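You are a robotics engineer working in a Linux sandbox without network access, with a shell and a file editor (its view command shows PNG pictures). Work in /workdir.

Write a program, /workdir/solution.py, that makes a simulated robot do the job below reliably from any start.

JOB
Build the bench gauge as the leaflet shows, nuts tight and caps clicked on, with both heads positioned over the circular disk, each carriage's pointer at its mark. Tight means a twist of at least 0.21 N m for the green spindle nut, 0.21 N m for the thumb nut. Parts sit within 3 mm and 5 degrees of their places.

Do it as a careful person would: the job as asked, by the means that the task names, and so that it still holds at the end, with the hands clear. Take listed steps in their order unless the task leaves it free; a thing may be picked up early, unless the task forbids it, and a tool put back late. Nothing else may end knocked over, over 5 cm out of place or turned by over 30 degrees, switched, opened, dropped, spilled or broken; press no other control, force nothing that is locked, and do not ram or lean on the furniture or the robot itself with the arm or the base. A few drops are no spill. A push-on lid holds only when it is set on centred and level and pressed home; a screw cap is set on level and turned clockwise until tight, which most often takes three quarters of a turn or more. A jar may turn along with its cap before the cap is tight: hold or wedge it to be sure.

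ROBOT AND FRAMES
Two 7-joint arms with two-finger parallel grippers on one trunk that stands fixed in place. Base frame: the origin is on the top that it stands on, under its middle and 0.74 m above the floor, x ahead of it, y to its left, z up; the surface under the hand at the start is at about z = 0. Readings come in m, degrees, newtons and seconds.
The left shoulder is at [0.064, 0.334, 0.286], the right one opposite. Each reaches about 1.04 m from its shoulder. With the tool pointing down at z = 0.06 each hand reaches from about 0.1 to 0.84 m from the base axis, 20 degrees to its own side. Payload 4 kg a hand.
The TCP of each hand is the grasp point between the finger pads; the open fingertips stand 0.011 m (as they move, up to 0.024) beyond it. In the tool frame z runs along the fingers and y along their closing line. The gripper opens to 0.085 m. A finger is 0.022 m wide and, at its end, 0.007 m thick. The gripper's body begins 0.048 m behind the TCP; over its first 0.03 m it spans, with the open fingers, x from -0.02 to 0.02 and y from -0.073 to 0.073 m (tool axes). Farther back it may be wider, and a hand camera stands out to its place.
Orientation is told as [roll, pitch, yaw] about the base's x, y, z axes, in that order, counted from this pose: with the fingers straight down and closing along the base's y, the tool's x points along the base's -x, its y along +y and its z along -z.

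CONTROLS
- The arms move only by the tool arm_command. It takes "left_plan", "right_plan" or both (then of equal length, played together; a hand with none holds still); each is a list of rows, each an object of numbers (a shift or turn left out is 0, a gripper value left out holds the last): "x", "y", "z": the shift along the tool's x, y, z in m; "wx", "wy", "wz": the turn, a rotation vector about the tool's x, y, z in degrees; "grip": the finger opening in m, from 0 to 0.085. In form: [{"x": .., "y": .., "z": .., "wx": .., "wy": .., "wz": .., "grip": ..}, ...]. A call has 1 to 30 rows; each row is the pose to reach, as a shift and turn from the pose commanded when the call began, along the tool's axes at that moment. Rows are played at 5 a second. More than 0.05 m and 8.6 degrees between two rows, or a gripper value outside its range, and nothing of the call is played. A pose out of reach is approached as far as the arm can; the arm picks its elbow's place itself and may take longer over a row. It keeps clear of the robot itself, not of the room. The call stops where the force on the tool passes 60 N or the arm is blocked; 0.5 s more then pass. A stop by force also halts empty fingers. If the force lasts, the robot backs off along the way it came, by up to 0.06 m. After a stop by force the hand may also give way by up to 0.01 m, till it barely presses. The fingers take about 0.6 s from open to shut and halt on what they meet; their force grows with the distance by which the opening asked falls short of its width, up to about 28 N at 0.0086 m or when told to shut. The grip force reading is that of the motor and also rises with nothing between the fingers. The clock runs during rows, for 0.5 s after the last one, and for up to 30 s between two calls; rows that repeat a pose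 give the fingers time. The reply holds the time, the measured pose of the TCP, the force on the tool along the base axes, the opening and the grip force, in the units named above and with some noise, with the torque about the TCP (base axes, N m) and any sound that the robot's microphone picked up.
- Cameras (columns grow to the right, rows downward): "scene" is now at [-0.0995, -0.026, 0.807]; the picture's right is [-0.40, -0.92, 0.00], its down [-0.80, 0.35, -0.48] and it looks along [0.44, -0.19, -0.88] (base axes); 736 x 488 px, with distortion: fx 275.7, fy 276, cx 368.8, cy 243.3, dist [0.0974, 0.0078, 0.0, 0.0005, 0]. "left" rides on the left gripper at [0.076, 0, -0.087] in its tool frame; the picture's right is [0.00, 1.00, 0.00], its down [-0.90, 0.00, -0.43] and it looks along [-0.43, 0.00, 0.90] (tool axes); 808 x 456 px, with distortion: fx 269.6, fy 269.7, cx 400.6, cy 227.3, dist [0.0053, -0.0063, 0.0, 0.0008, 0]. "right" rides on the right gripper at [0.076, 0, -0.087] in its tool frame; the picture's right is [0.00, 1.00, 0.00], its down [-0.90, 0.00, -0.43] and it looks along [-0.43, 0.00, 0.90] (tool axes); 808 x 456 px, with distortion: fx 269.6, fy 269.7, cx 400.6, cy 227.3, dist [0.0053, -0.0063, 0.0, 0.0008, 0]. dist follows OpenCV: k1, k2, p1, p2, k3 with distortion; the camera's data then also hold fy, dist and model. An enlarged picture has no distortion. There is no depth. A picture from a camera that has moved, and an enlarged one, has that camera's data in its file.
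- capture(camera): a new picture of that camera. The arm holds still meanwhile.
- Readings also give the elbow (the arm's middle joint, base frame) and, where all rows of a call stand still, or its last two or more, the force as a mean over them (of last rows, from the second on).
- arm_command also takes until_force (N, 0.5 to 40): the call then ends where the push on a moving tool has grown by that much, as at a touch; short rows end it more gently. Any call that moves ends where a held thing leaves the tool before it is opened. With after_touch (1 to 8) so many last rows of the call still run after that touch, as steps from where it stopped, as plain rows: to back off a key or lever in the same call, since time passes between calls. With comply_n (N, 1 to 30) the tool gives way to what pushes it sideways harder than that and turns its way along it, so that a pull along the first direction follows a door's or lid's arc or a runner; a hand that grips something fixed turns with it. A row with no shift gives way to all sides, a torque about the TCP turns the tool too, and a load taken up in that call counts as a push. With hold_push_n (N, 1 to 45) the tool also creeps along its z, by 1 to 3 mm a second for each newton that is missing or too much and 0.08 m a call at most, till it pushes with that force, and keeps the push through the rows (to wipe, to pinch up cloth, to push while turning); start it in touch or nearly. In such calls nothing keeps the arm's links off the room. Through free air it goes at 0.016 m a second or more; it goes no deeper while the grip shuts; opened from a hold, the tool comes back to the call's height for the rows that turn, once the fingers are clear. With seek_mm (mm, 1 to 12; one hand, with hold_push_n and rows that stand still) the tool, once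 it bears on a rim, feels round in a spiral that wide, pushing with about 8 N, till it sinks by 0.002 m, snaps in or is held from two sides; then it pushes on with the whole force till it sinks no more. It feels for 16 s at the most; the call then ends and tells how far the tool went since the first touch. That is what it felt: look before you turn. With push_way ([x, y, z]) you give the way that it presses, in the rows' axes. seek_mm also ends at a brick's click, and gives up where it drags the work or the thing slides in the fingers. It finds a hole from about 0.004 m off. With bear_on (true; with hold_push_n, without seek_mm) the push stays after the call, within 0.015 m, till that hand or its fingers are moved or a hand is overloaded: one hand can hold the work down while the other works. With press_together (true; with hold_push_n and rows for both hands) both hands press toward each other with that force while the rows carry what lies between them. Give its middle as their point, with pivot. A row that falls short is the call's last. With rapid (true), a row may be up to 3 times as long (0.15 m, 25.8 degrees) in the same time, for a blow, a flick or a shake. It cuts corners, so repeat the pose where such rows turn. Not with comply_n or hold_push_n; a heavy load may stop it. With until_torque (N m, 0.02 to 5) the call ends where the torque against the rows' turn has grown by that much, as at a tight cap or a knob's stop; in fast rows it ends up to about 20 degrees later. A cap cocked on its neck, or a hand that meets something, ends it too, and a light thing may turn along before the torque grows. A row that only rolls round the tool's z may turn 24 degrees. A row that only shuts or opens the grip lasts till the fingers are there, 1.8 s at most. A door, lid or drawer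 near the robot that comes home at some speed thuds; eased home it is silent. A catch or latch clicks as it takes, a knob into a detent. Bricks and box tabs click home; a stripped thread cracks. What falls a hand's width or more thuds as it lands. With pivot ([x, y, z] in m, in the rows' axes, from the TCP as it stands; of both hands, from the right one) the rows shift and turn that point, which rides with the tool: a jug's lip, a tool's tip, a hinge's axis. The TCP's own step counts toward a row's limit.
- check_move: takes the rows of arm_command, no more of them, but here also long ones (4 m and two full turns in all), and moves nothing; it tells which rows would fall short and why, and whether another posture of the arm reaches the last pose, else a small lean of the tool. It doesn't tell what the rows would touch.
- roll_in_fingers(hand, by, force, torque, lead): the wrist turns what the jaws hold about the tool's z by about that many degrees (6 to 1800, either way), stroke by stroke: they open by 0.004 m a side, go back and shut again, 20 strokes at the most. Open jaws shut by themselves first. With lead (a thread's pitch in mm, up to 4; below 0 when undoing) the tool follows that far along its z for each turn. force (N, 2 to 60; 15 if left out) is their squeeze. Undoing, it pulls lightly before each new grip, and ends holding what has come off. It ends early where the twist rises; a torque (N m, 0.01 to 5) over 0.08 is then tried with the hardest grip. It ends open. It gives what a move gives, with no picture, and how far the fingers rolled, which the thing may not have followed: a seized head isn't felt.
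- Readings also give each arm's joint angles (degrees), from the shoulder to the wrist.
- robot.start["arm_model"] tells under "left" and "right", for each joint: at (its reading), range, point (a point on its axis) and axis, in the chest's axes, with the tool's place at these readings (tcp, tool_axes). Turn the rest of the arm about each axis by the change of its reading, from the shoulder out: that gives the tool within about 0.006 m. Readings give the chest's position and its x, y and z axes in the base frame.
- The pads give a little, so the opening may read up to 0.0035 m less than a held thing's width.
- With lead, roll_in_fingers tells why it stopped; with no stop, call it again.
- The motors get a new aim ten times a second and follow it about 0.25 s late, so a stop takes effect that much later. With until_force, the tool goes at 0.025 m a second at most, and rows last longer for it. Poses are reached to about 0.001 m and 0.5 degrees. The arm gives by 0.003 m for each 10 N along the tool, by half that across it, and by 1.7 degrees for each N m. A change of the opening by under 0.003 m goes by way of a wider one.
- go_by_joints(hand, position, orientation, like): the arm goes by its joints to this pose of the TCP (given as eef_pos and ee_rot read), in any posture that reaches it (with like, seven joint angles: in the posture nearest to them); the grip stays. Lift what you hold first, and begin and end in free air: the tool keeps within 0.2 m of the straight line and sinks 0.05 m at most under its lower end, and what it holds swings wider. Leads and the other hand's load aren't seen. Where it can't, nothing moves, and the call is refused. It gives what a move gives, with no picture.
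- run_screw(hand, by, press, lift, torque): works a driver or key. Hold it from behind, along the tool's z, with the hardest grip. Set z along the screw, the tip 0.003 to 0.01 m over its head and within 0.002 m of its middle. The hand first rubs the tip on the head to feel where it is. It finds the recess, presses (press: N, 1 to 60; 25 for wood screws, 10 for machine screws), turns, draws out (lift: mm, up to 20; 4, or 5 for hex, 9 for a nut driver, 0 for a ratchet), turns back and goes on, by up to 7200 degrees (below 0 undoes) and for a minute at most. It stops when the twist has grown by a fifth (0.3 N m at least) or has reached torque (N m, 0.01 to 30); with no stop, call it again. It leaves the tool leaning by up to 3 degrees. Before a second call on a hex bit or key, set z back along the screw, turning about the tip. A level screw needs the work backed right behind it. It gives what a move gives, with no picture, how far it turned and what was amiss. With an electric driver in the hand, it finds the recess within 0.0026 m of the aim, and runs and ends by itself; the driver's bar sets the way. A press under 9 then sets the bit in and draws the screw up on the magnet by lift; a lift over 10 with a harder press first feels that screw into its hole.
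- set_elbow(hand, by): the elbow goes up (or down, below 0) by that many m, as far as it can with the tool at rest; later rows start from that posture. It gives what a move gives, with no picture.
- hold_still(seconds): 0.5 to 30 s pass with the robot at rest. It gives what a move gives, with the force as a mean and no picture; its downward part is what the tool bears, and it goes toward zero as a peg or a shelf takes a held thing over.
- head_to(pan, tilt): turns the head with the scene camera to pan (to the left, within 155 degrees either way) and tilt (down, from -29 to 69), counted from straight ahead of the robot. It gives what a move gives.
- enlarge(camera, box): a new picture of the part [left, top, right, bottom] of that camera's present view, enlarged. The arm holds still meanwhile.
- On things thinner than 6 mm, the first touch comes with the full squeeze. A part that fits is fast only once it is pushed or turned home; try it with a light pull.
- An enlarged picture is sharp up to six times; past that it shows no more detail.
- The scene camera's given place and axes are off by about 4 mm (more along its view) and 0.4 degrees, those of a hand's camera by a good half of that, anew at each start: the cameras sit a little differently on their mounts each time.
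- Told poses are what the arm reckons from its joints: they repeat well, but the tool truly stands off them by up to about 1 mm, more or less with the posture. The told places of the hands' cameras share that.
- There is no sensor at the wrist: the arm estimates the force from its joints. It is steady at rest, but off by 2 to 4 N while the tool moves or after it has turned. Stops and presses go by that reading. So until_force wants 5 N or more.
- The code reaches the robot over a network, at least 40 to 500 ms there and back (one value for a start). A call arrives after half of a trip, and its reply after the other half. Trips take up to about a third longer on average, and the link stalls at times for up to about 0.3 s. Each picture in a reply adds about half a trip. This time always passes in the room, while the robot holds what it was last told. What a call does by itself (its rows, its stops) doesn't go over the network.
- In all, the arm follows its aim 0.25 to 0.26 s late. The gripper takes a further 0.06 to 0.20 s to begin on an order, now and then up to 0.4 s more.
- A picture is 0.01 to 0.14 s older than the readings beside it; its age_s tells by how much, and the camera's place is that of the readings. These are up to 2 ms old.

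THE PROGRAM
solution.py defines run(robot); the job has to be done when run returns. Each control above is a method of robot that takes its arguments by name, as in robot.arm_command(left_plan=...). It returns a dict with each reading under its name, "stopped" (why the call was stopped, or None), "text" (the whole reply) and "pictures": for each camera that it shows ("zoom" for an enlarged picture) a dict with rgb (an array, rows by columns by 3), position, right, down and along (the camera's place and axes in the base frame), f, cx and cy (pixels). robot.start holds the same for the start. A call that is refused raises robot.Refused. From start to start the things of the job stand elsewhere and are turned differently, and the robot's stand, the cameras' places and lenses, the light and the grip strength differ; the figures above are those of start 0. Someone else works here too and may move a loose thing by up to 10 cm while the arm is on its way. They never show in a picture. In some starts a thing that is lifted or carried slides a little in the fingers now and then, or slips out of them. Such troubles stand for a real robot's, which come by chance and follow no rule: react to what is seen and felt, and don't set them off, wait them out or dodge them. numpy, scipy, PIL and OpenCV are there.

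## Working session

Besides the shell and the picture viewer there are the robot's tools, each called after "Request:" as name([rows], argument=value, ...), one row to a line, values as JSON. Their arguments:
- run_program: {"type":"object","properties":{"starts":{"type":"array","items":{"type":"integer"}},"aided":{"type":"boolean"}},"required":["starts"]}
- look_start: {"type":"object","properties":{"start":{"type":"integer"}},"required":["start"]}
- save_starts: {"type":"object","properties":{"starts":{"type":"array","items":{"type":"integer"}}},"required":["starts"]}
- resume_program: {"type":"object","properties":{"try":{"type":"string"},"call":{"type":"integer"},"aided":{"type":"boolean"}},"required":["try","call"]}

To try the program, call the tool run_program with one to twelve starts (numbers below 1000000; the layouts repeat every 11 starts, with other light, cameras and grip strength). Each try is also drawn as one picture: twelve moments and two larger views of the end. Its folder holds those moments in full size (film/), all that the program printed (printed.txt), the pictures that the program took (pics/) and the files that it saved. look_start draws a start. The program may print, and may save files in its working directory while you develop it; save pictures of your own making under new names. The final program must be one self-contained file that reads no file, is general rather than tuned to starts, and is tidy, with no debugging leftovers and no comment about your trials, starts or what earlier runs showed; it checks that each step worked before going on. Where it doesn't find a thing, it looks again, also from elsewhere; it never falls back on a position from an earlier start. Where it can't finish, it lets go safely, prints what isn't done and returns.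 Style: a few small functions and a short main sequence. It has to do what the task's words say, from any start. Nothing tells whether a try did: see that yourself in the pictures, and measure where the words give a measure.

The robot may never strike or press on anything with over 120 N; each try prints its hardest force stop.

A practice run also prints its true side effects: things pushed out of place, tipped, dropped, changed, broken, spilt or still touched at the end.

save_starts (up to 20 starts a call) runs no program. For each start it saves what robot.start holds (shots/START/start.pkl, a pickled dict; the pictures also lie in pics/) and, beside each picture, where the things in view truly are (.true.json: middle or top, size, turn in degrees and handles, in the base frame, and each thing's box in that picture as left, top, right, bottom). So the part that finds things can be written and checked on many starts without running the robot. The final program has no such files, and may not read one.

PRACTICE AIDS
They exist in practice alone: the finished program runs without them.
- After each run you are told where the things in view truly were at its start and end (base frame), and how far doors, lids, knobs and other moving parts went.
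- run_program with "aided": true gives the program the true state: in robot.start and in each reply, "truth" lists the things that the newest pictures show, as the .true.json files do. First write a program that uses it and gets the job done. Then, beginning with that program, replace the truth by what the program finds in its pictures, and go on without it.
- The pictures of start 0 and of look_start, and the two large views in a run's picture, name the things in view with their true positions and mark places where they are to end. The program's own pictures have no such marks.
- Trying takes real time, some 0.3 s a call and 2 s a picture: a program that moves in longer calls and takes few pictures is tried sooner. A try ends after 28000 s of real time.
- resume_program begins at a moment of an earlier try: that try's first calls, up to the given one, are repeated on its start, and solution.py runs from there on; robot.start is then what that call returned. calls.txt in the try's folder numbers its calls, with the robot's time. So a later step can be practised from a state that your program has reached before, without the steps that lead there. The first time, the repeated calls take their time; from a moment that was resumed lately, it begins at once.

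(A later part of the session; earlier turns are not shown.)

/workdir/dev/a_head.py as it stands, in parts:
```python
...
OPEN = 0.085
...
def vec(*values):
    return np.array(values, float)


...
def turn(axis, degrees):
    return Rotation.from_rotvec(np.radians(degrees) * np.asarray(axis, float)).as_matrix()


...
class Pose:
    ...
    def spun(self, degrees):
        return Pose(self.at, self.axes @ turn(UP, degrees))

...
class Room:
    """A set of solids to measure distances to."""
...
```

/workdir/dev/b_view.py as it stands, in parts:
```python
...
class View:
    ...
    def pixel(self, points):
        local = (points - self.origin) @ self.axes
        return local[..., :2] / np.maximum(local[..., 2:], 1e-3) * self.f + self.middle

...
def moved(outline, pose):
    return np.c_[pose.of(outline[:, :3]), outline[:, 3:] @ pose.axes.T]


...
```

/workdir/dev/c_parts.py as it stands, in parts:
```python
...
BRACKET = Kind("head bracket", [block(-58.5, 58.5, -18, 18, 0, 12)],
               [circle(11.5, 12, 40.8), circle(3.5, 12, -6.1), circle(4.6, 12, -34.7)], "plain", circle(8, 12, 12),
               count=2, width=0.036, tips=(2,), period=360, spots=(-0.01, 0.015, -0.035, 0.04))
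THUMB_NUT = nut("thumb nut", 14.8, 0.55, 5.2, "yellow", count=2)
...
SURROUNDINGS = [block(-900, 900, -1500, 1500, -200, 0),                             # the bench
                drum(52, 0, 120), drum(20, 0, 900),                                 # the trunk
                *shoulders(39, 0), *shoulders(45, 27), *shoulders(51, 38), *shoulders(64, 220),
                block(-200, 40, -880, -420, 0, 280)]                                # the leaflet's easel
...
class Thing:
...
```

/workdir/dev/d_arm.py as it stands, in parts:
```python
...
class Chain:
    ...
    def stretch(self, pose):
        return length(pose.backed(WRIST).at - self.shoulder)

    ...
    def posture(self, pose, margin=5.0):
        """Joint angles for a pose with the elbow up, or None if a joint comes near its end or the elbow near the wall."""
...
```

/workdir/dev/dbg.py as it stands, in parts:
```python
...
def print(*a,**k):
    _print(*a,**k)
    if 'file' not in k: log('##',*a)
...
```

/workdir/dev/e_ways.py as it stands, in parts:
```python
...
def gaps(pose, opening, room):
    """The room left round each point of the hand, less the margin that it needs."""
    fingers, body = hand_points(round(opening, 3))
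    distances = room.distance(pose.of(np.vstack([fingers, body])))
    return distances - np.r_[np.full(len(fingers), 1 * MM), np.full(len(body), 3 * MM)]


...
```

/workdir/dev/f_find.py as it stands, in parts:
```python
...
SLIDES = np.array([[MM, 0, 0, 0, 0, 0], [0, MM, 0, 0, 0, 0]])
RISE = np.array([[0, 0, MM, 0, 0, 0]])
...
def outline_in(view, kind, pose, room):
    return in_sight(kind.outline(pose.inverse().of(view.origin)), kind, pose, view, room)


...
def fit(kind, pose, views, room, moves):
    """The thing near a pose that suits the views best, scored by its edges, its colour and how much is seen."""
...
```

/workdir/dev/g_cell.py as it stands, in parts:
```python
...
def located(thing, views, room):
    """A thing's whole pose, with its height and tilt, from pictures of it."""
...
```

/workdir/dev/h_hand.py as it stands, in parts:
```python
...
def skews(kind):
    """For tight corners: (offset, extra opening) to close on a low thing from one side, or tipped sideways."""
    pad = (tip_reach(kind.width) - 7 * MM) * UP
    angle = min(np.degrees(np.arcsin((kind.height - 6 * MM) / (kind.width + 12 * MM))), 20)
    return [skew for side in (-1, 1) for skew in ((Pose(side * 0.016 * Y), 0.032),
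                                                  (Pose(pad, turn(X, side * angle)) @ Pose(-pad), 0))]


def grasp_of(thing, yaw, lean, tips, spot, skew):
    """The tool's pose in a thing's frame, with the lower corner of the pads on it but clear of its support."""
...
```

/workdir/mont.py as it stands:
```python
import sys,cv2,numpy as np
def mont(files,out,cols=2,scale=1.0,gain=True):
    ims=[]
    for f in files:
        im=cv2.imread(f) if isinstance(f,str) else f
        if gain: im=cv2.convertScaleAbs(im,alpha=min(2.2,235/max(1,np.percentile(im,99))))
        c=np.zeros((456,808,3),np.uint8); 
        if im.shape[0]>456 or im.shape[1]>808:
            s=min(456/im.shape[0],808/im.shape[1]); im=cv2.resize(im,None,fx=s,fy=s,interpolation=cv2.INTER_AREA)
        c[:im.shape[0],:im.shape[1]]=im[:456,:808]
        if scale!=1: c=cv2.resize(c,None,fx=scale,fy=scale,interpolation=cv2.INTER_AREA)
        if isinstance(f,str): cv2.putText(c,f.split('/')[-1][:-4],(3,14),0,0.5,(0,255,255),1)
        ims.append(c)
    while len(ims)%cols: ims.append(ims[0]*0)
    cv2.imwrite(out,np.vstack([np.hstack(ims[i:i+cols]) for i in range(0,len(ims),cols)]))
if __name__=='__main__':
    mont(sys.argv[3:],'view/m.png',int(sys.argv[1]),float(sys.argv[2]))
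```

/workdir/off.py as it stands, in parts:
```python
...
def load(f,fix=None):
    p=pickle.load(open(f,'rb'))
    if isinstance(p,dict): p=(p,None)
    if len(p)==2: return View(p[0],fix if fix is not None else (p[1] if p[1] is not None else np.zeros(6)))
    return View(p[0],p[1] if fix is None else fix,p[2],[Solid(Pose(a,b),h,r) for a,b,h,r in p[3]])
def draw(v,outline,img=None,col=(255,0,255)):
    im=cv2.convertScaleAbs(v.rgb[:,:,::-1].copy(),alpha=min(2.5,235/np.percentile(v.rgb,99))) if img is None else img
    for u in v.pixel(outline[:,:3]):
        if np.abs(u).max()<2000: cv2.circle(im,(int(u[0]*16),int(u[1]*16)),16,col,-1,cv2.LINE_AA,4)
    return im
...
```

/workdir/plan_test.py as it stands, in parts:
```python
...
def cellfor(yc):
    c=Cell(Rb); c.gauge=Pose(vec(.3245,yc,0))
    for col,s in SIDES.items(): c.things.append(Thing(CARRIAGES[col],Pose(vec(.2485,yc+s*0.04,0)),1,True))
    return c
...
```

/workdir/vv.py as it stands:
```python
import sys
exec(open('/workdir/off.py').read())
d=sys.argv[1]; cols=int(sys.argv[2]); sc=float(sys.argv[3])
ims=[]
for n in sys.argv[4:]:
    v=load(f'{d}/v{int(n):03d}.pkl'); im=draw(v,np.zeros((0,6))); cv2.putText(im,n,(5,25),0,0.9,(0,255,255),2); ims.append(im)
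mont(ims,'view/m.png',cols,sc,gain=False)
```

View /workdir/view/m.png

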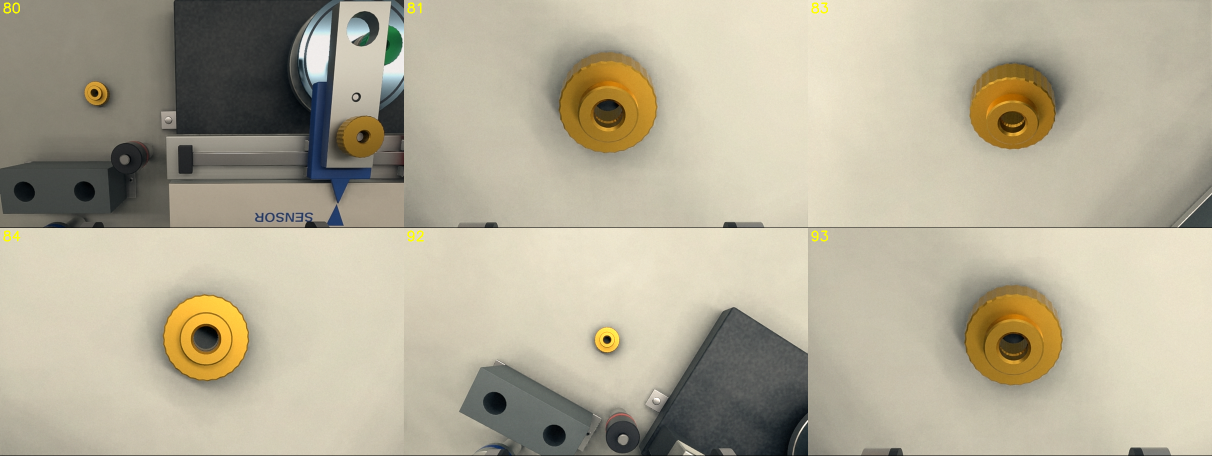

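```bash
cd /workdir && cat off.py && cat > t16.py <<'E'
exec(open('/workdir/off.py').read())
vs=[load(f'runs/027_start27/v{n:03d}.pkl') for n in (83,84,81,86,87)]
room=Room(SURROUNDINGS)
ims=[]
for z in (0.015,0.0103):
  pose=Pose(vec(0.2985,0.0734,z),turn(Y,180))
  t=fit(THUMB_NUT,pose,vs[:2],room,SLIDES); print(z,t.pose.at,t.score)
  for v in vs[:2]:
    o=moved(outline_in(v,THUMB_NUT,t.pose,room)[0],t.pose)
    im=draw(v,o); c=v.pixel(t.middle).astype(int); ims.append(cv2.resize(im[max(c[1]-130,0):c[1]+130,c[0]-130:c[0]+130],(520,520)))
    print(fit(THUMB_NUT,pose,[v],room,SLIDES).score)
mont(ims,'view/m.png',2,1,gain=False)
t=Thing(THUMB_NUT,Pose(vec(0.2985,0.0734,0.015),turn(Y,180)))
f=located(t,vs[:2],room); print(f.pose.at,f.pose.tilt,f.score)
for z in (0.015,0.013,0.011):
  f=fit(THUMB_NUT,Pose(vec(0.2985,0.0734,z),turn(Y,180)),vs[:2],room,np.vstack([SLIDES,RISE])); print(z,f.pose.at,f.pose.tilt,f.score)
  f=fit(THUMB_NUT,Pose(vec(0.2985,0.0734,z-0.015)),vs[:2],room,np.vstack([SLIDES,RISE])); print(z,f.pose.at,f.pose.tilt,f.score)
E
python t16.py
```

```text
import pickle,glob,sys,time,json
src=''.join(open(f).read() for f in sorted(glob.glob('/workdir/dev/[a-k]_*.py')))
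exec(src)
np.set_printoptions(precision=4, suppress=True, linewidth=200)
def load(f,fix=None):
    p=pickle.load(open(f,'rb'))
    if isinstance(p,dict): p=(p,None)
    if len(p)==2: return View(p[0],fix if fix is not None else (p[1] if p[1] is not None else np.zeros(6)))
    return View(p[0],p[1] if fix is None else fix,p[2],[Solid(Pose(a,b),h,r) for a,b,h,r in p[3]])
def draw(v,outline,img=None,col=(255,0,255)):
    im=cv2.convertScaleAbs(v.rgb[:,:,::-1].copy(),alpha=min(2.5,235/np.percentile(v.rgb,99))) if img is None else img
    for u in v.pixel(outline[:,:3]):
        if np.abs(u).max()<2000: cv2.circle(im,(int(u[0]*16),int(u[1]*16)),16,col,-1,cv2.LINE_AA,4)
    return im
from mont import mont
0.015 [0.2987 0.0737 0.015 ] 0.5714958824865487
0.5228568389583225
0.6424525077603737
0.0103 [0.2986 0.0733 0.0103] 0.39836212409214533
0.21081939736790944
0.6051940490674655
[0.2982 0.0731 0.0103] 179.81221537511385 0.4421656216460004
0.015 [0.2989 0.0734 0.0156] 180.0 0.5789023121068262
0.015 [0.2986 0.0735 0.0002] 0.0 0.4318323020803684
0.013 [0.2988 0.0735 0.0155] 180.0 0.5792068402344898
0.013 [ 0.2987  0.0735 -0.0047] 0.0 0.6644528737236355
0.011 [0.2988 0.0732 0.011 ] 180.0 0.42773502973093935
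0.011 [ 0.2987  0.0735 -0.0047] 0.0 0.6644641272957901
```

View /workdir/view/m.png

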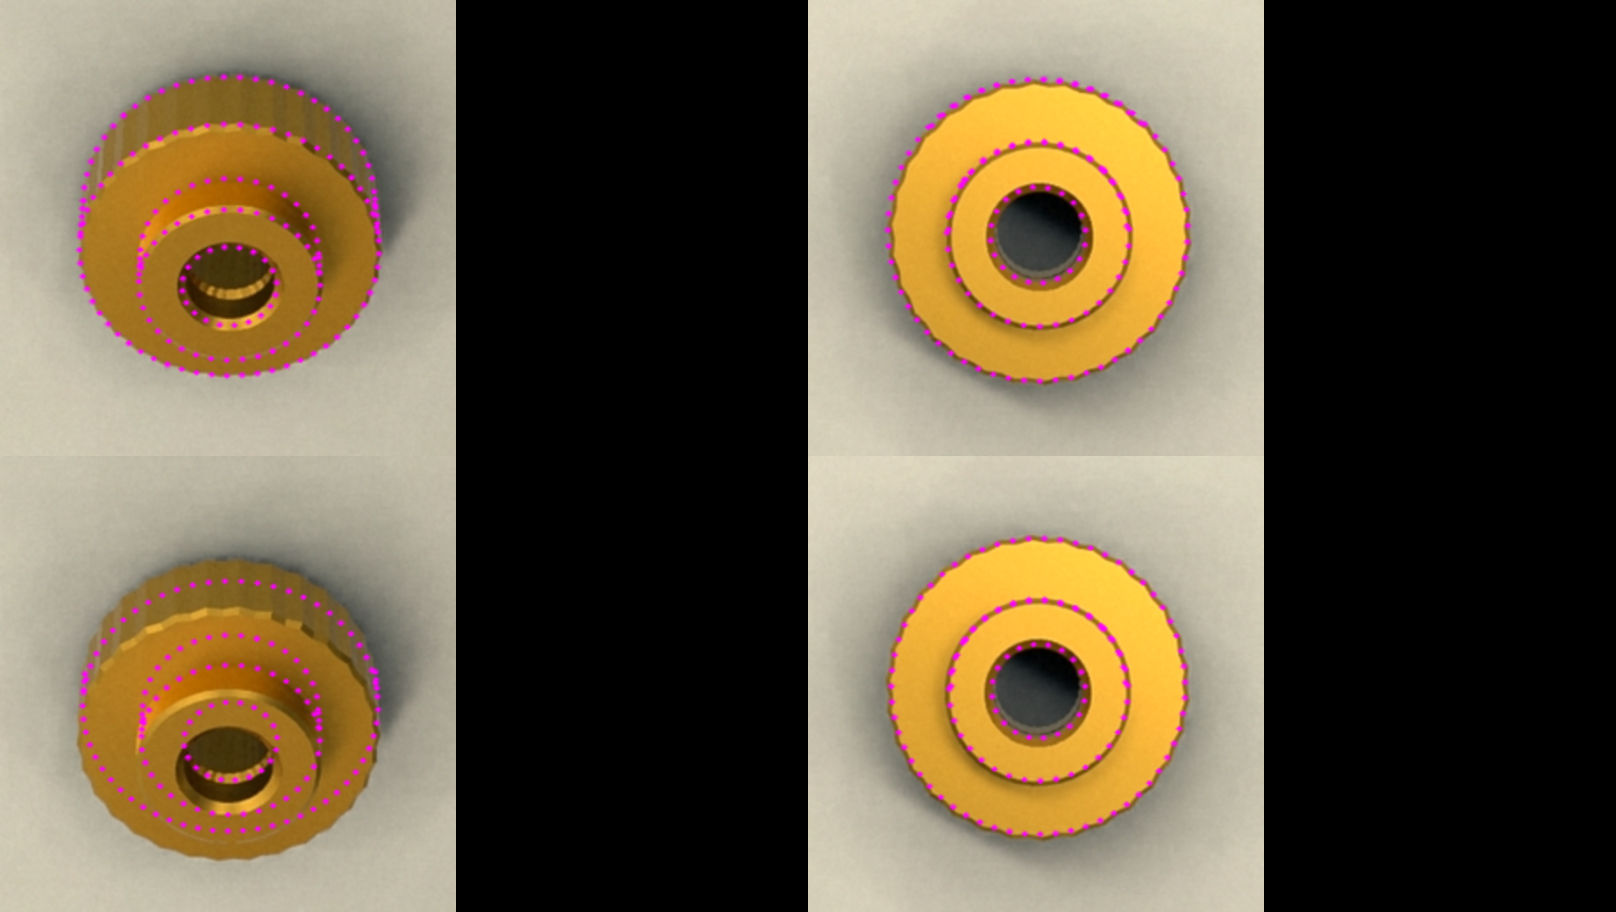

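```bash
cd /workdir && cat cover.py; cat pt2.py; python vv.py runs/027_start29 2 0.8 63 65
```

```text
import os; os.environ['OMP_NUM_THREADS']='1'; os.environ['OPENBLAS_NUM_THREADS']='1'
exec(open('plan_test.py').read().split("if __name__")[0])
from multiprocessing import get_context
K={'rest':REST,'nut':THUMB_NUT,'br':BRACKET}
def one(a):
    name,x,y,yaw,yc=a; kind=K[name]
    c=cellfor(yc); t=Thing(kind,Pose(vec(x,y,0)).spun(yaw))
    if Room(c.room().solids[1:]).distance(t.pose.of(kind.skin)).min()<0.008: return '#'
    c.things.append(t)
    if kind is REST:
        for k in c.things[:2]: k.pose=k.pose+np.sign(k.pose.at[1]-yc)*0.095*Y
    g=c.gauge; s={'rest':on(g,-48.5,0,60,9),'br':on(g,-41.3,-40,154,21),'nut':on(g,-76,-40,166,11)}[name]
    p=next(plans(c,t,[s],kind.straight),None); how=str.upper
    if p is None: p=next(plans(c,t,free_sites(c,t,t.pose.at)),None); how=str.lower
    if p is None: return '.'
    return how(p.arm.side[0])
if __name__=='__main__':
    name,yaw,yc=sys.argv[1],float(sys.argv[2]),float(sys.argv[3])
    xs=np.arange(0.18,-0.021,-0.025); ys=np.arange(0.0,-0.501,-0.025)
    with get_context('fork').Pool(int(sys.argv[4])) as P: R=P.map(one,[(name,x,y,yaw,yc) for x in xs for y in ys],1)
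    print(name,yaw,yc); print('      '+''.join(f'{-y*100:<8.0f}' for y in ys[::4]))
    for i,x in enumerate(xs): print(f'{x:5.3f} '+' '.join(R[i*len(ys):(i+1)*len(ys)]))
__name__='x'
exec(open('plan_test.py').read())
def alls(kind,x,y,yaw,yc):
    c=cellfor(yc); t=Thing(kind,Pose(vec(x,y,0)).spun(yaw)); c.things.append(t)
    for k in c.things[:2]: k.pose=k.pose+np.sign(k.pose.at[1]-yc)*0.095*Y
    print(kind.name,x,y)
    for how,sites in (('direct',[on(c.gauge,-48.5,0,60,9)]),('reloc',free_sites(c,t,t.pose.at))):
      t0=time.time()
      for p in islice(plans(c,t,sites),7):
        g=p.grip; f,b=hand_points(round(p.opening,3)); pts=g.of(np.vstack([f,b]))
        print('  ',how,p.arm.side,'lean',round(180-p.grasp.tilt),'yaw',round(bearing(g.axes[:,1])-90),round(p.opening,3),'skew',p.skew.at[1].round(3),round(p.skew.tilt),'sh',round(1000*np.hypot(*(pts-vec(.064,-.334,0)).T[:2]).min()),round(time.time()-t0,1))
for a in [(.130,-.364,0,-.22),(.145,-.262,0,-.22),(.152,-.256,0,-.27),(.084,-.404,0,-.27)]: alls(REST,*a)
```

View /workdir/view/m.png

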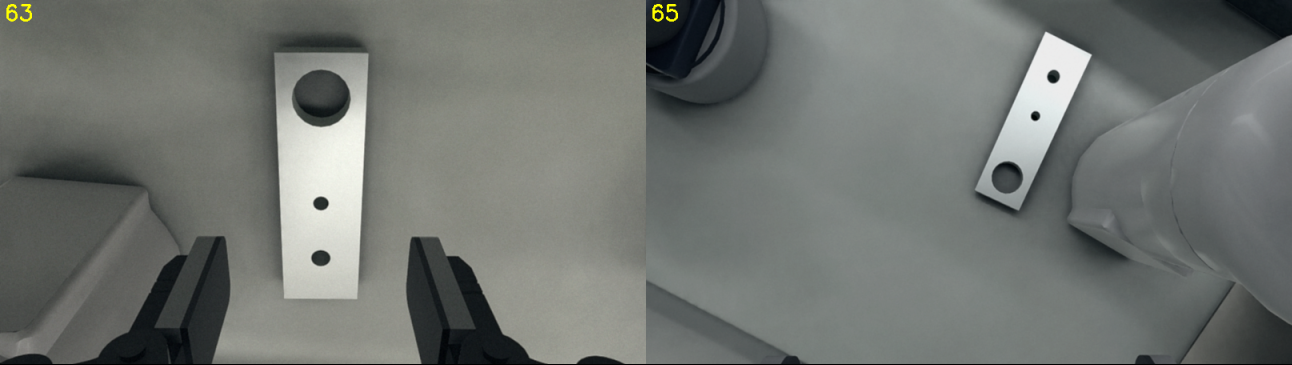

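```bash
cd /workdir && cat plan_test.py | head -40; cat > pt5.py <<'E'
__name__='x'
exec(open('plan_test.py').read())
import collections
c=cellfor(-0.22); t=Thing(BRACKET,Pose(vec(0.060,-0.240,0)).spun(-175)); c.things.append(t)
room=c.room(); kind=BRACKET
for size in (0,15,30,45,55):
  for arm in c.arms.values():
    res=[]
    for lean,yaw,spot,(skew,extra) in product({size,-size},(0,180),(*kind.spots,-0.05,0.05),[(Pose(np.zeros(3)),0)]+skews(kind)):
        g=t.pose@grasp_of(t,yaw,lean,2,spot,skew)@skew
        op=min(kind.width+0.007+extra,OPEN)
        gp=gaps(g,op,room).min()
        res.append((round(gp*1000,1),round(arm.chain.stretch(g),3),arm.chain.posture(g) is not None,lean,yaw,spot,round(skew.at[1],3),round(skew.tilt)))
    print(size,arm.side,sorted(res,key=lambda r:(-r[2],-r[0]))[:3])
E
python pt5.py
```

```text
exec(open('off.py').read())
def show(t): return f'{t.kind.name} {np.round(t.pose.at*1000,1)} yaw {bearing(t.pose.axes[:,0]):.1f} tilt {t.pose.tilt:.1f} s {t.score:.2f}'
log=print
NAMES={'brass spacer ring':RING,'small turntable':TURNTABLE,'disk rest':REST,'small circular disk':DISK,'clamp collar':COLLAR,'green spindle nut':GREEN_NUT,'head bracket':BRACKET,'thumb nut':THUMB_NUT,'small sensor head':SENSOR_HEAD,'small arm head':ARM_HEAD,'filter cap':FILTER_CAP,'lamp cap':LAMP_CAP}
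class Rb: start=pickle.load(open('/workdir/shots/0/start.pkl','rb'))
def cellfor(yc):
    c=Cell(Rb); c.gauge=Pose(vec(.3245,yc,0))
    for col,s in SIDES.items(): c.things.append(Thing(CARRIAGES[col],Pose(vec(.2485,yc+s*0.04,0)),1,True))
    return c
def on(g,x,y,z,e): return Site(Pose(g.of(vec(x,y,z)*MM)),e*MM)
def tr(kind,x,y,yaw,yc,site,tilt=0):
    c=cellfor(yc)
    foot=dict(kind.rests_on).get(tilt,0)
    t=Thing(kind,Pose(vec(x,y,foot),turn(UP,yaw)@turn(Y,tilt))); c.things.append(t)
    if kind is REST:
        for k in c.things[:2]: k.pose=k.pose+np.sign(k.pose.at[1]-yc)*0.095*Y
    g=c.gauge; s={'rest':on(g,-48.5,0,60,9),'br':on(g,-41.3,-40,155,20),'nut':on(g,-76,-40,167,10),'head':on(g,0,-40,105,62),'cap':on(g,0,-40,205,10)}[site]
    t0=time.time(); p=next(plans(c,t,[s],kind.straight),None); how='direct'
    if p is None: p=next(plans(c,t,free_sites(c,t,t.pose.at)),None); how='reloc'
    if p is None and kind.rests_on: p=next(plans(c,t,free_sites(c,t,t.pose.at,kind.rests_on[0][0],0.011)),None); how='lay'
    if p is None: print(kind.name,x,y,'NONE',round(time.time()-t0,1)); return
    g=p.grip; e=p.site.pose@p.grasp
    print(kind.name,x,y,how,p.arm.side,'lean',round(180-p.grasp.tilt),'grasp',np.round(p.grasp.at*1000),'yaw',round(bearing(g.axes[:,1])-90),'->',round(bearing(e.axes[:,1])-90),round(p.opening,3),'skew',p.skew.at[1].round(3),round(p.skew.tilt),'gap',round(1000*c.room().distance(g.of(hand_points(round(p.opening,3))[1])).min()),'legs',len(p.approach),len(p.way),round(time.time()-t0,1))
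if __name__=='__main__':
  for a in [(.138,-.385,90,-.22),(.131,-.166,84,-.22),(.131,-.166,264,-.22)]: tr(BRACKET,*a,'br')
  for a in [(.083,-.247,0,-.22),(.152,-.256,0,-.27),(.084,-.404,0,-.27),(.145,-.262,0,-.22),(.096,-.241,0,-.22)]: tr(REST,*a,'rest')
  tr(THUMB_NUT,.146,-.127,0,-.22,'nut');tr(THUMB_NUT,.453,.233,0,-.17,'nut');tr(THUMB_NUT,.152,-.042,0,-.22,'nut')
  tr(SENSOR_HEAD,.247,.256,140,-.22,'head',78.3)
  tr(REST,.4,-.5,30,-.22,'rest',90);tr(REST,.4,-.5,30,-.22,'rest',180);tr(LAMP_CAP,.45,-.3,30,-.22,'cap',90)
0 right [(np.float64(-3.2), 0.134, False, 0, 180, -0.05, np.float64(0.016), 0), (np.float64(-3.9), 0.134, False, 0, 0, -0.05, np.float64(-0.016), 0), (np.float64(-4.3), 0.155, False, 0, 180, -0.05, np.float64(0.002), 7)]
0 left [(np.float64(-3.2), 0.558, True, 0, 180, -0.05, np.float64(0.016), 0), (np.float64(-3.9), 0.558, True, 0, 0, -0.05, np.float64(-0.016), 0), (np.float64(-4.3), 0.533, True, 0, 180, -0.05, np.float64(0.002), 7)]
15 right [(np.float64(2.5), 0.173, False, -15, 180, 0.05, np.float64(0.016), 0), (np.float64(2.5), 0.173, False, 15, 0, 0.05, np.float64(-0.016), 0), (np.float64(1.6), 0.19, False, -15, 180, 0.05, np.float64(0.002), 7)]
15 left [(np.float64(2.5), 0.587, True, -15, 180, 0.05, np.float64(0.016), 0), (np.float64(2.5), 0.587, True, 15, 0, 0.05, np.float64(-0.016), 0), (np.float64(1.6), 0.564, True, -15, 180, 0.05, np.float64(0.002), 7)]
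30 right [(np.float64(2.5), 0.224, False, -30, 180, 0.04, np.float64(0.016), 0), (np.float64(2.5), 0.232, False, -30, 180, 0.05, np.float64(0.016), 0), (np.float64(2.5), 0.224, False, 30, 0, 0.04, np.float64(-0.016), 0)]
30 left [(np.float64(-2.7), 0.662, True, -30, 180, 0.04, np.float64(-0.002), 7), (np.float64(-3.9), 0.549, True, 30, 180, -0.035, np.float64(0.002), 7), (np.float64(-5.0), 0.573, True, 30, 180, -0.035, np.float64(0.016), 0)]
45 right [(np.float64(-16.8), 0.289, True, 45, 180, -0.05, np.float64(-0.002), 7), (np.float64(-16.9), 0.279, True, -45, 0, -0.01, np.float64(-0.002), 7), (np.float64(-16.9), 0.289, True, -45, 0, -0.05, np.float64(0.002), 7)]
45 left [(np.float64(-7.0), 0.554, True, -45, 0, 0.015, np.float64(-0.002), 7), (np.float64(-7.0), 0.554, True, 45, 180, 0.015, np.float64(0.002), 7), (np.float64(-11.4), 0.579, True, -45, 0, 0.015, np.float64(-0.016), 0)]
55 right [(np.float64(-15.2), 0.32, True, -55, 0, -0.01, np.float64(-0.002), 7), (np.float64(-15.7), 0.307, True, -55, 0, -0.01, np.float64(0.0), 0), (np.float64(-15.7), 0.312, True, -55, 0, -0.01, np.float64(-0.016), 0)]
55 left [(np.float64(-12.7), 0.579, True, 55, 180, -0.01, np.float64(0.002), 7), (np.float64(-13.7), 0.633, True, 55, 180, -0.01, np.float64(-0.016), 0), (np.float64(-14.5), 0.618, True, 55, 180, -0.01, np.float64(0.0), 0)]
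```

```bash
cd /workdir && for d in runs/02[0-7]_start*; do [ -f $d/log.txt ] && grep -E "^(take |## the fingers did not get|## the .* is not where|measured)" $d/log.txt | awk -v d=$d '/^##/{print d, prev; print "      ", $0; n=1; next} {if(n){print "      ", $0; n=0}; prev=$0}' | cut -c1-150; done 2>/dev/null | head -120
```

```text
runs/022_start0 take head bracket [ 141.2 -438.4    0. ] yaw -1.4 tilt 0.0 s 0.74 was head bracket [ 141.1 -438.2    0. ] yaw -1.3 tilt 0.0 s 0.70 rig
       ## the fingers did not get the head bracket
       take head bracket [ 213.2 -480.4    0. ] yaw 14.3 tilt 0.0 s 0.71 was head bracket [ 213.  -480.6    0. ] yaw 14.4 tilt 0.0 s 0.75 right lean 1
runs/022_start1 take spacer ring [ 252.6 -538.5    0. ] yaw 135.0 tilt 0.0 s 0.65 was spacer ring [ 252.5 -538.4    0. ] yaw 135.0 tilt 0.0 s 0.82 rig
       ## the fingers did not get the spacer ring
       take spacer ring [ 234.4 -632.     0. ] yaw 120.0 tilt 0.0 s 0.68 was spacer ring [ 235.5 -632.3    0. ] yaw 120.0 tilt 0.0 s 0.81 right lean 0
runs/022_start5 take head bracket [429.7  71.1   0. ] yaw -45.2 tilt 0.0 s 0.21 was head bracket [420.2  80.2   0. ] yaw -45.0 tilt 0.0 s 0.76 right l
       ## the head bracket is not where it was
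       take head bracket [448.2  51.9   0. ] yaw 134.8 tilt 0.0 s 0.68 was head bracket [448.5  52.3   0. ] yaw 134.8 tilt 0.0 s 0.83 right lean 0 0.0
runs/022_start7 take spacer ring [ 476.6 -328.     0. ] yaw 180.0 tilt 0.0 s 0.70 was spacer ring [ 477.1 -328.1    0. ] yaw 180.0 tilt 0.0 s 0.83 rig
       ## the fingers did not get the spacer ring
       take spacer ring [ 495.1 -264.6    0. ] yaw -165.0 tilt 0.0 s 0.70 was spacer ring [ 495.7 -264.3    0. ] yaw -165.0 tilt 0.0 s 0.79 right lean
runs/022_start9 take disk rest [ 250.3 -626.4    0. ] yaw 120.0 tilt 0.0 s 0.82 was disk rest [ 250.6 -626.7    0. ] yaw 120.0 tilt 0.0 s 0.79 right l
       ## the fingers did not get the disk rest
       take disk rest [ 186.3 -638.2    0. ] yaw 105.0 tilt 0.0 s 0.78 was disk rest [ 186.2 -638.5    0. ] yaw 105.0 tilt 0.0 s 0.75 right lean 15 0.
runs/024_start0 take disk rest [ 501.3 -307.5    0. ] yaw 180.0 tilt 0.0 s 0.83 was disk rest [ 501.7 -307.8    0. ] yaw 180.0 tilt 0.0 s 0.78 right l
       ## the fingers did not get the disk rest
       take green spindle nut [ 462.6 -134.3    0. ] yaw -120.0 tilt 0.0 s 0.59 was green spindle nut [ 462.  -134.1    0. ] yaw -120.0 tilt 0.0 s 0.7
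runs/024_start3 take disk rest [ 457.8 -158.1    0. ] yaw -150.0 tilt 0.0 s 0.00 was disk rest [ 459.3 -155.1    0. ] yaw -150.0 tilt 0.0 s 0.76 right
       ## the disk rest is not where it was
       take lamp cap [ 462.5 -356.9   -0. ] yaw 180.0 tilt 0.0 s 0.68 was lamp cap [ 462.6 -357.5   -0. ] yaw 180.0 tilt 0.0 s 0.70 right lean 0 0.036
runs/024_start7 take disk rest [ 263.2 -476.8    0. ] yaw 150.0 tilt 0.0 s 0.82 was disk rest [ 263.5 -476.     0. ] yaw 150.0 tilt 0.0 s 0.76 right l
       ## the fingers did not get the disk rest
       take green spindle nut [ 467.  -149.6    0. ] yaw -150.0 tilt 0.0 s 0.59 was green spindle nut [ 467.2 -148.1    0. ] yaw -150.0 tilt 0.0 s 0.7
runs/025_start0 measured lamp cap [ 318.9 -581.2   10.6] yaw 137.0 tilt 88.1 s 0.30 was lamp cap [ 322.4 -562.    11. ] yaw -134.6 tilt 90.0 s 0.50
       ## the lamp cap is not where it was
       measured lamp cap [ 318.9 -581.1   10.4] yaw 135.4 tilt 87.8 s 0.30 was lamp cap [ 322.5 -562.    11. ] yaw -134.3 tilt 90.0 s 0.58
runs/025_start0 measured lamp cap [ 318.9 -581.1   10.4] yaw 135.4 tilt 87.8 s 0.30 was lamp cap [ 322.5 -562.    11. ] yaw -134.3 tilt 90.0 s 0.58
       ## the lamp cap is not where it was
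       measured lamp cap [ 318.9 -580.9   10.4] yaw 138.9 tilt 88.0 s 0.30 was lamp cap [ 322.6 -562.1   11. ] yaw -134.6 tilt 90.0 s 0.61
runs/025_start0 measured lamp cap [ 318.9 -580.9   10.4] yaw 138.9 tilt 88.0 s 0.30 was lamp cap [ 322.6 -562.1   11. ] yaw -134.6 tilt 90.0 s 0.61
       ## the lamp cap is not where it was
       measured lamp cap [ 318.4 -580.2   10.1] yaw 138.6 tilt 85.3 s 0.31 was lamp cap [ 322.6 -562.2   11. ] yaw -134.3 tilt 90.0 s 0.62
runs/025_start0 measured lamp cap [ 318.4 -580.2   10.1] yaw 138.6 tilt 85.3 s 0.31 was lamp cap [ 322.6 -562.2   11. ] yaw -134.3 tilt 90.0 s 0.62
       ## the lamp cap is not where it was
runs/025_start1 measured disk rest [ 431.9 -540.2    7.9] yaw 37.4 tilt 89.7 s 0.70 was disk rest [ 446.4 -529.     8. ] yaw -142.1 tilt 90.0 s 0.58
       ## the disk rest is not where it was
       measured disk rest [ 432.  -540.2    8.2] yaw 37.5 tilt 89.9 s 0.63 was disk rest [ 446.4 -529.1    8. ] yaw -141.3 tilt 90.0 s 0.60
runs/025_start1 measured disk rest [ 432.  -540.2    8.2] yaw 37.5 tilt 89.9 s 0.63 was disk rest [ 446.4 -529.1    8. ] yaw -141.3 tilt 90.0 s 0.60
       ## the disk rest is not where it was
       measured disk rest [ 431.8 -540.3    7.9] yaw 37.4 tilt 89.8 s 0.68 was disk rest [ 446.4 -529.3    8. ] yaw -141.4 tilt 90.0 s 0.60
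runs/025_start1 measured disk rest [ 431.8 -540.3    7.9] yaw 37.4 tilt 89.8 s 0.68 was disk rest [ 446.4 -529.3    8. ] yaw -141.4 tilt 90.0 s 0.60
       ## the disk rest is not where it was
       measured disk rest [ 431.9 -540.1    7.9] yaw 37.2 tilt 89.8 s 0.70 was disk rest [ 446.5 -529.2    8. ] yaw -141.0 tilt 90.0 s 0.58
runs/025_start1 measured disk rest [ 431.9 -540.1    7.9] yaw 37.2 tilt 89.8 s 0.70 was disk rest [ 446.5 -529.2    8. ] yaw -141.0 tilt 90.0 s 0.58
       ## the disk rest is not where it was
       measured disk rest [ 431.9 -540.3    8.4] yaw 37.3 tilt 89.8 s 0.70 was disk rest [ 446.3 -529.     8. ] yaw -140.8 tilt 90.0 s 0.59
runs/025_start1 measured disk rest [ 431.9 -540.3    8.4] yaw 37.3 tilt 89.8 s 0.70 was disk rest [ 446.3 -529.     8. ] yaw -140.8 tilt 90.0 s 0.59
       ## the disk rest is not where it was
       take green spindle nut [ 461.5 -192.5   -0. ] yaw -165.0 tilt 0.0 s 0.56 was green spindle nut [ 461.8 -192.3   -0. ] yaw -165.0 tilt 0.0 s 0.8
runs/025_start3 take thumb nut [340.4 160.1   0. ] yaw -120.0 tilt 0.0 s 0.56 was thumb nut [340.5 160.8   0. ] yaw -120.0 tilt 0.0 s 0.53 right lean 
       ## the fingers did not get the thumb nut
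       take thumb nut [411.6 196.1   0. ] yaw -120.0 tilt 0.0 s 0.59 was thumb nut [411.7 196.5   0. ] yaw -120.0 tilt 0.0 s 0.75 right lean 0 0.0436
runs/025_start3 measured lamp cap [ 412.  -694.9   10.3] yaw 41.6 tilt 85.7 s 0.37 was lamp cap [ 426.6 -696.4   11. ] yaw 132.9 tilt 90.0 s 0.54
       ## the lamp cap is not where it was
       measured lamp cap [ 427.6 -681.2   11.5] yaw -136.7 tilt 89.9 s 0.43 was lamp cap [ 412.1 -681.2   11. ] yaw -46.3 tilt 90.0 s 0.51
runs/026_start11 measured sensor head [206.7 254.7   9.7] yaw -21.8 tilt 78.3 s 0.64 was sensor head [206.2 254.    9. ] yaw -21.6 tilt 78.3 s 0.54
       ## the sensor head is not where it was
       measured sensor head [207.  255.4   8.4] yaw -22.0 tilt 78.2 s 0.66 was sensor head [207.  255.2   9. ] yaw -22.4 tilt 78.3 s 0.57
runs/026_start11 measured sensor head [207.  255.4   8.4] yaw -22.0 tilt 78.2 s 0.66 was sensor head [207.  255.2   9. ] yaw -22.4 tilt 78.3 s 0.57
       ## the sensor head is not where it was
       measured sensor head [206.9 255.3   8.1] yaw -21.6 tilt 78.2 s 0.66 was sensor head [207.  255.3   9. ] yaw -22.6 tilt 78.3 s 0.57
runs/026_start11 measured sensor head [206.9 255.3   8.1] yaw -21.6 tilt 78.2 s 0.66 was sensor head [207.  255.3   9. ] yaw -22.6 tilt 78.3 s 0.57
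       ## the sensor head is not where it was
       measured sensor head [206.9 255.3   8.4] yaw -21.5 tilt 78.2 s 0.66 was sensor head [206.9 255.4   9. ] yaw -22.5 tilt 78.3 s 0.56
runs/026_start11 measured sensor head [206.9 255.3   8.4] yaw -21.5 tilt 78.2 s 0.66 was sensor head [206.9 255.4   9. ] yaw -22.5 tilt 78.3 s 0.56
       ## the sensor head is not where it was
       measured sensor head [206.7 255.3   8.4] yaw -22.1 tilt 78.1 s 0.66 was sensor head [207.1 254.3   9. ] yaw -22.0 tilt 78.3 s 0.62
runs/026_start11 measured sensor head [206.7 255.3   8.4] yaw -22.1 tilt 78.1 s 0.66 was sensor head [207.1 254.3   9. ] yaw -22.0 tilt 78.3 s 0.62
       ## the sensor head is not where it was
       measured sensor head [206.7 255.4   8.7] yaw -21.6 tilt 78.3 s 0.65 was sensor head [206.8 255.1   9. ] yaw -22.5 tilt 78.3 s 0.57
runs/026_start11 measured sensor head [206.7 255.4   8.7] yaw -21.6 tilt 78.3 s 0.65 was sensor head [206.8 255.1   9. ] yaw -22.5 tilt 78.3 s 0.57
       ## the sensor head is not where it was
       measured sensor head [206.9 255.3   8.8] yaw -22.1 tilt 78.3 s 0.65 was sensor head [207.1 255.1   9. ] yaw -22.4 tilt 78.3 s 0.57
runs/026_start11 measured sensor head [206.9 255.3   8.8] yaw -22.1 tilt 78.3 s 0.65 was sensor head [207.1 255.1   9. ] yaw -22.4 tilt 78.3 s 0.57
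       ## the sensor head is not where it was
       measured sensor head [206.7 255.1   8.8] yaw -21.9 tilt 78.3 s 0.66 was sensor head [207.1 255.4   9. ] yaw -22.5 tilt 78.3 s 0.56
runs/026_start14 take head bracket [ 190.2 -533.4    0. ] yaw -106.9 tilt 0.0 s 0.79 was head bracket [ 190.2 -533.4    0. ] yaw -106.8 tilt 0.0 s 0.7
       ## the fingers did not get the head bracket
       take head bracket [ 137.7 -383.8    0. ] yaw 90.3 tilt 0.0 s 0.66 was head bracket [ 138.9 -384.6    0. ] yaw 90.2 tilt 0.0 s 0.73 right lean 3
runs/026_start20 take disk rest [ 186.3 -637.8    0. ] yaw 105.0 tilt 0.0 s 0.87 was disk rest [ 186.  -637.9    0. ] yaw 105.0 tilt 0.0 s 0.76 right 
       ## the fingers did not get the disk rest
       take disk rest [ 145.2 -261.9    0. ] yaw -60.0 tilt 0.0 s 0.73 was disk rest [ 145.5 -262.     0. ] yaw -60.0 tilt 0.0 s 0.71 left lean 30 0.0
runs/026_start21 take clamp collar [ 478.  -230.6    0. ] yaw -165.0 tilt 0.0 s 0.65 was clamp collar [ 478.2 -230.5    0. ] yaw -165.0 tilt 0.0 s 0.7
       ## the fingers did not get the clamp collar
       take clamp collar [ 465.8 -180.6    0. ] yaw -165.0 tilt 0.0 s 0.67 was clamp collar [ 465.6 -180.2    0. ] yaw -165.0 tilt 0.0 s 0.71 right le
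runs/026_start22 take turntable [ 432.4 -514.8    0. ] yaw 83.9 tilt 0.0 s 0.59 was turntable [ 434.6 -514.5    0. ] yaw 84.1 tilt 0.0 s 0.67 right le
       ## the fingers did not get the turntable
       take turntable [ 382.3 -449.1    0. ] yaw -161.6 tilt 0.0 s 0.53 was turntable [ 382.8 -448.8    0. ] yaw -161.6 tilt 0.0 s 0.71 right lean 0 0
runs/027_start26 take disk rest [ 241.3 -509.2    0. ] yaw 135.0 tilt 0.0 s 0.81 was disk rest [ 241.4 -508.5    0. ] yaw 135.0 tilt 0.0 s 0.75 right 
       ## the fingers did not get the disk rest
       take disk rest [ 277.7 -567.6    0. ] yaw 135.0 tilt 0.0 s 0.82 was disk rest [ 277.8 -568.2    0. ] yaw 135.0 tilt 0.0 s 0.76 right lean 0 0.0
runs/027_start27 measured thumb nut [298.5  73.5  10. ] yaw 180.0 tilt 179.6 s 0.40 was thumb nut [298.8  72.9  10.8] yaw -180.0 tilt 179.8 s 0.70
       ## the thumb nut is not where it was
       measured thumb nut [298.8  73.5  10.4] yaw 180.0 tilt 179.8 s 0.42 was thumb nut [298.6  73.4  15. ] yaw 180.0 tilt 180.0 s 0.78
runs/027_start28 take thumb nut [264.8  20.6  -0. ] yaw -90.0 tilt 0.0 s 0.67 was thumb nut [265.5  21.3  -0. ] yaw -90.0 tilt 0.0 s 0.80 right lean 0
       ## the fingers did not get the thumb nut
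       take thumb nut [264.3  20.5  -0. ] yaw -90.0 tilt 0.0 s 0.67 was thumb nut [264.4  20.8  -0. ] yaw -90.0 tilt 0.0 s 0.83 right lean 0 0.0436
runs/027_start28 take thumb nut [264.3  20.5  -0. ] yaw -90.0 tilt 0.0 s 0.67 was thumb nut [264.4  20.8  -0. ] yaw -90.0 tilt 0.0 s 0.83 right lean 0
       ## the fingers did not get the thumb nut
       take thumb nut [264.3  21.2  -0. ] yaw 120.0 tilt 0.0 s 0.63 was thumb nut [264.3  21.   -0. ] yaw 120.0 tilt 0.0 s 0.82 right lean 0 0.0436
runs/027_start29 take head bracket [   3.6 -219.3    0. ] yaw -175.2 tilt 0.0 s 0.77 was head bracket [   3.9 -219.1    0. ] yaw -175.0 tilt 0.0 s 0.7
       ## the fingers did not get the head bracket
runs/027_start31 take spacer ring [ 471.3 -313.1    0. ] yaw -165.0 tilt 0.0 s 0.66 was spacer ring [ 471.9 -313.5    0. ] yaw -165.0 tilt 0.0 s 0.81 
       ## the fingers did not get the spacer ring
       take spacer ring [ 443.4 -262.8    0. ] yaw -165.0 tilt 0.0 s 0.65 was spacer ring [ 443.5 -263.1    0. ] yaw -165.0 tilt 0.0 s 0.79 right lean
```

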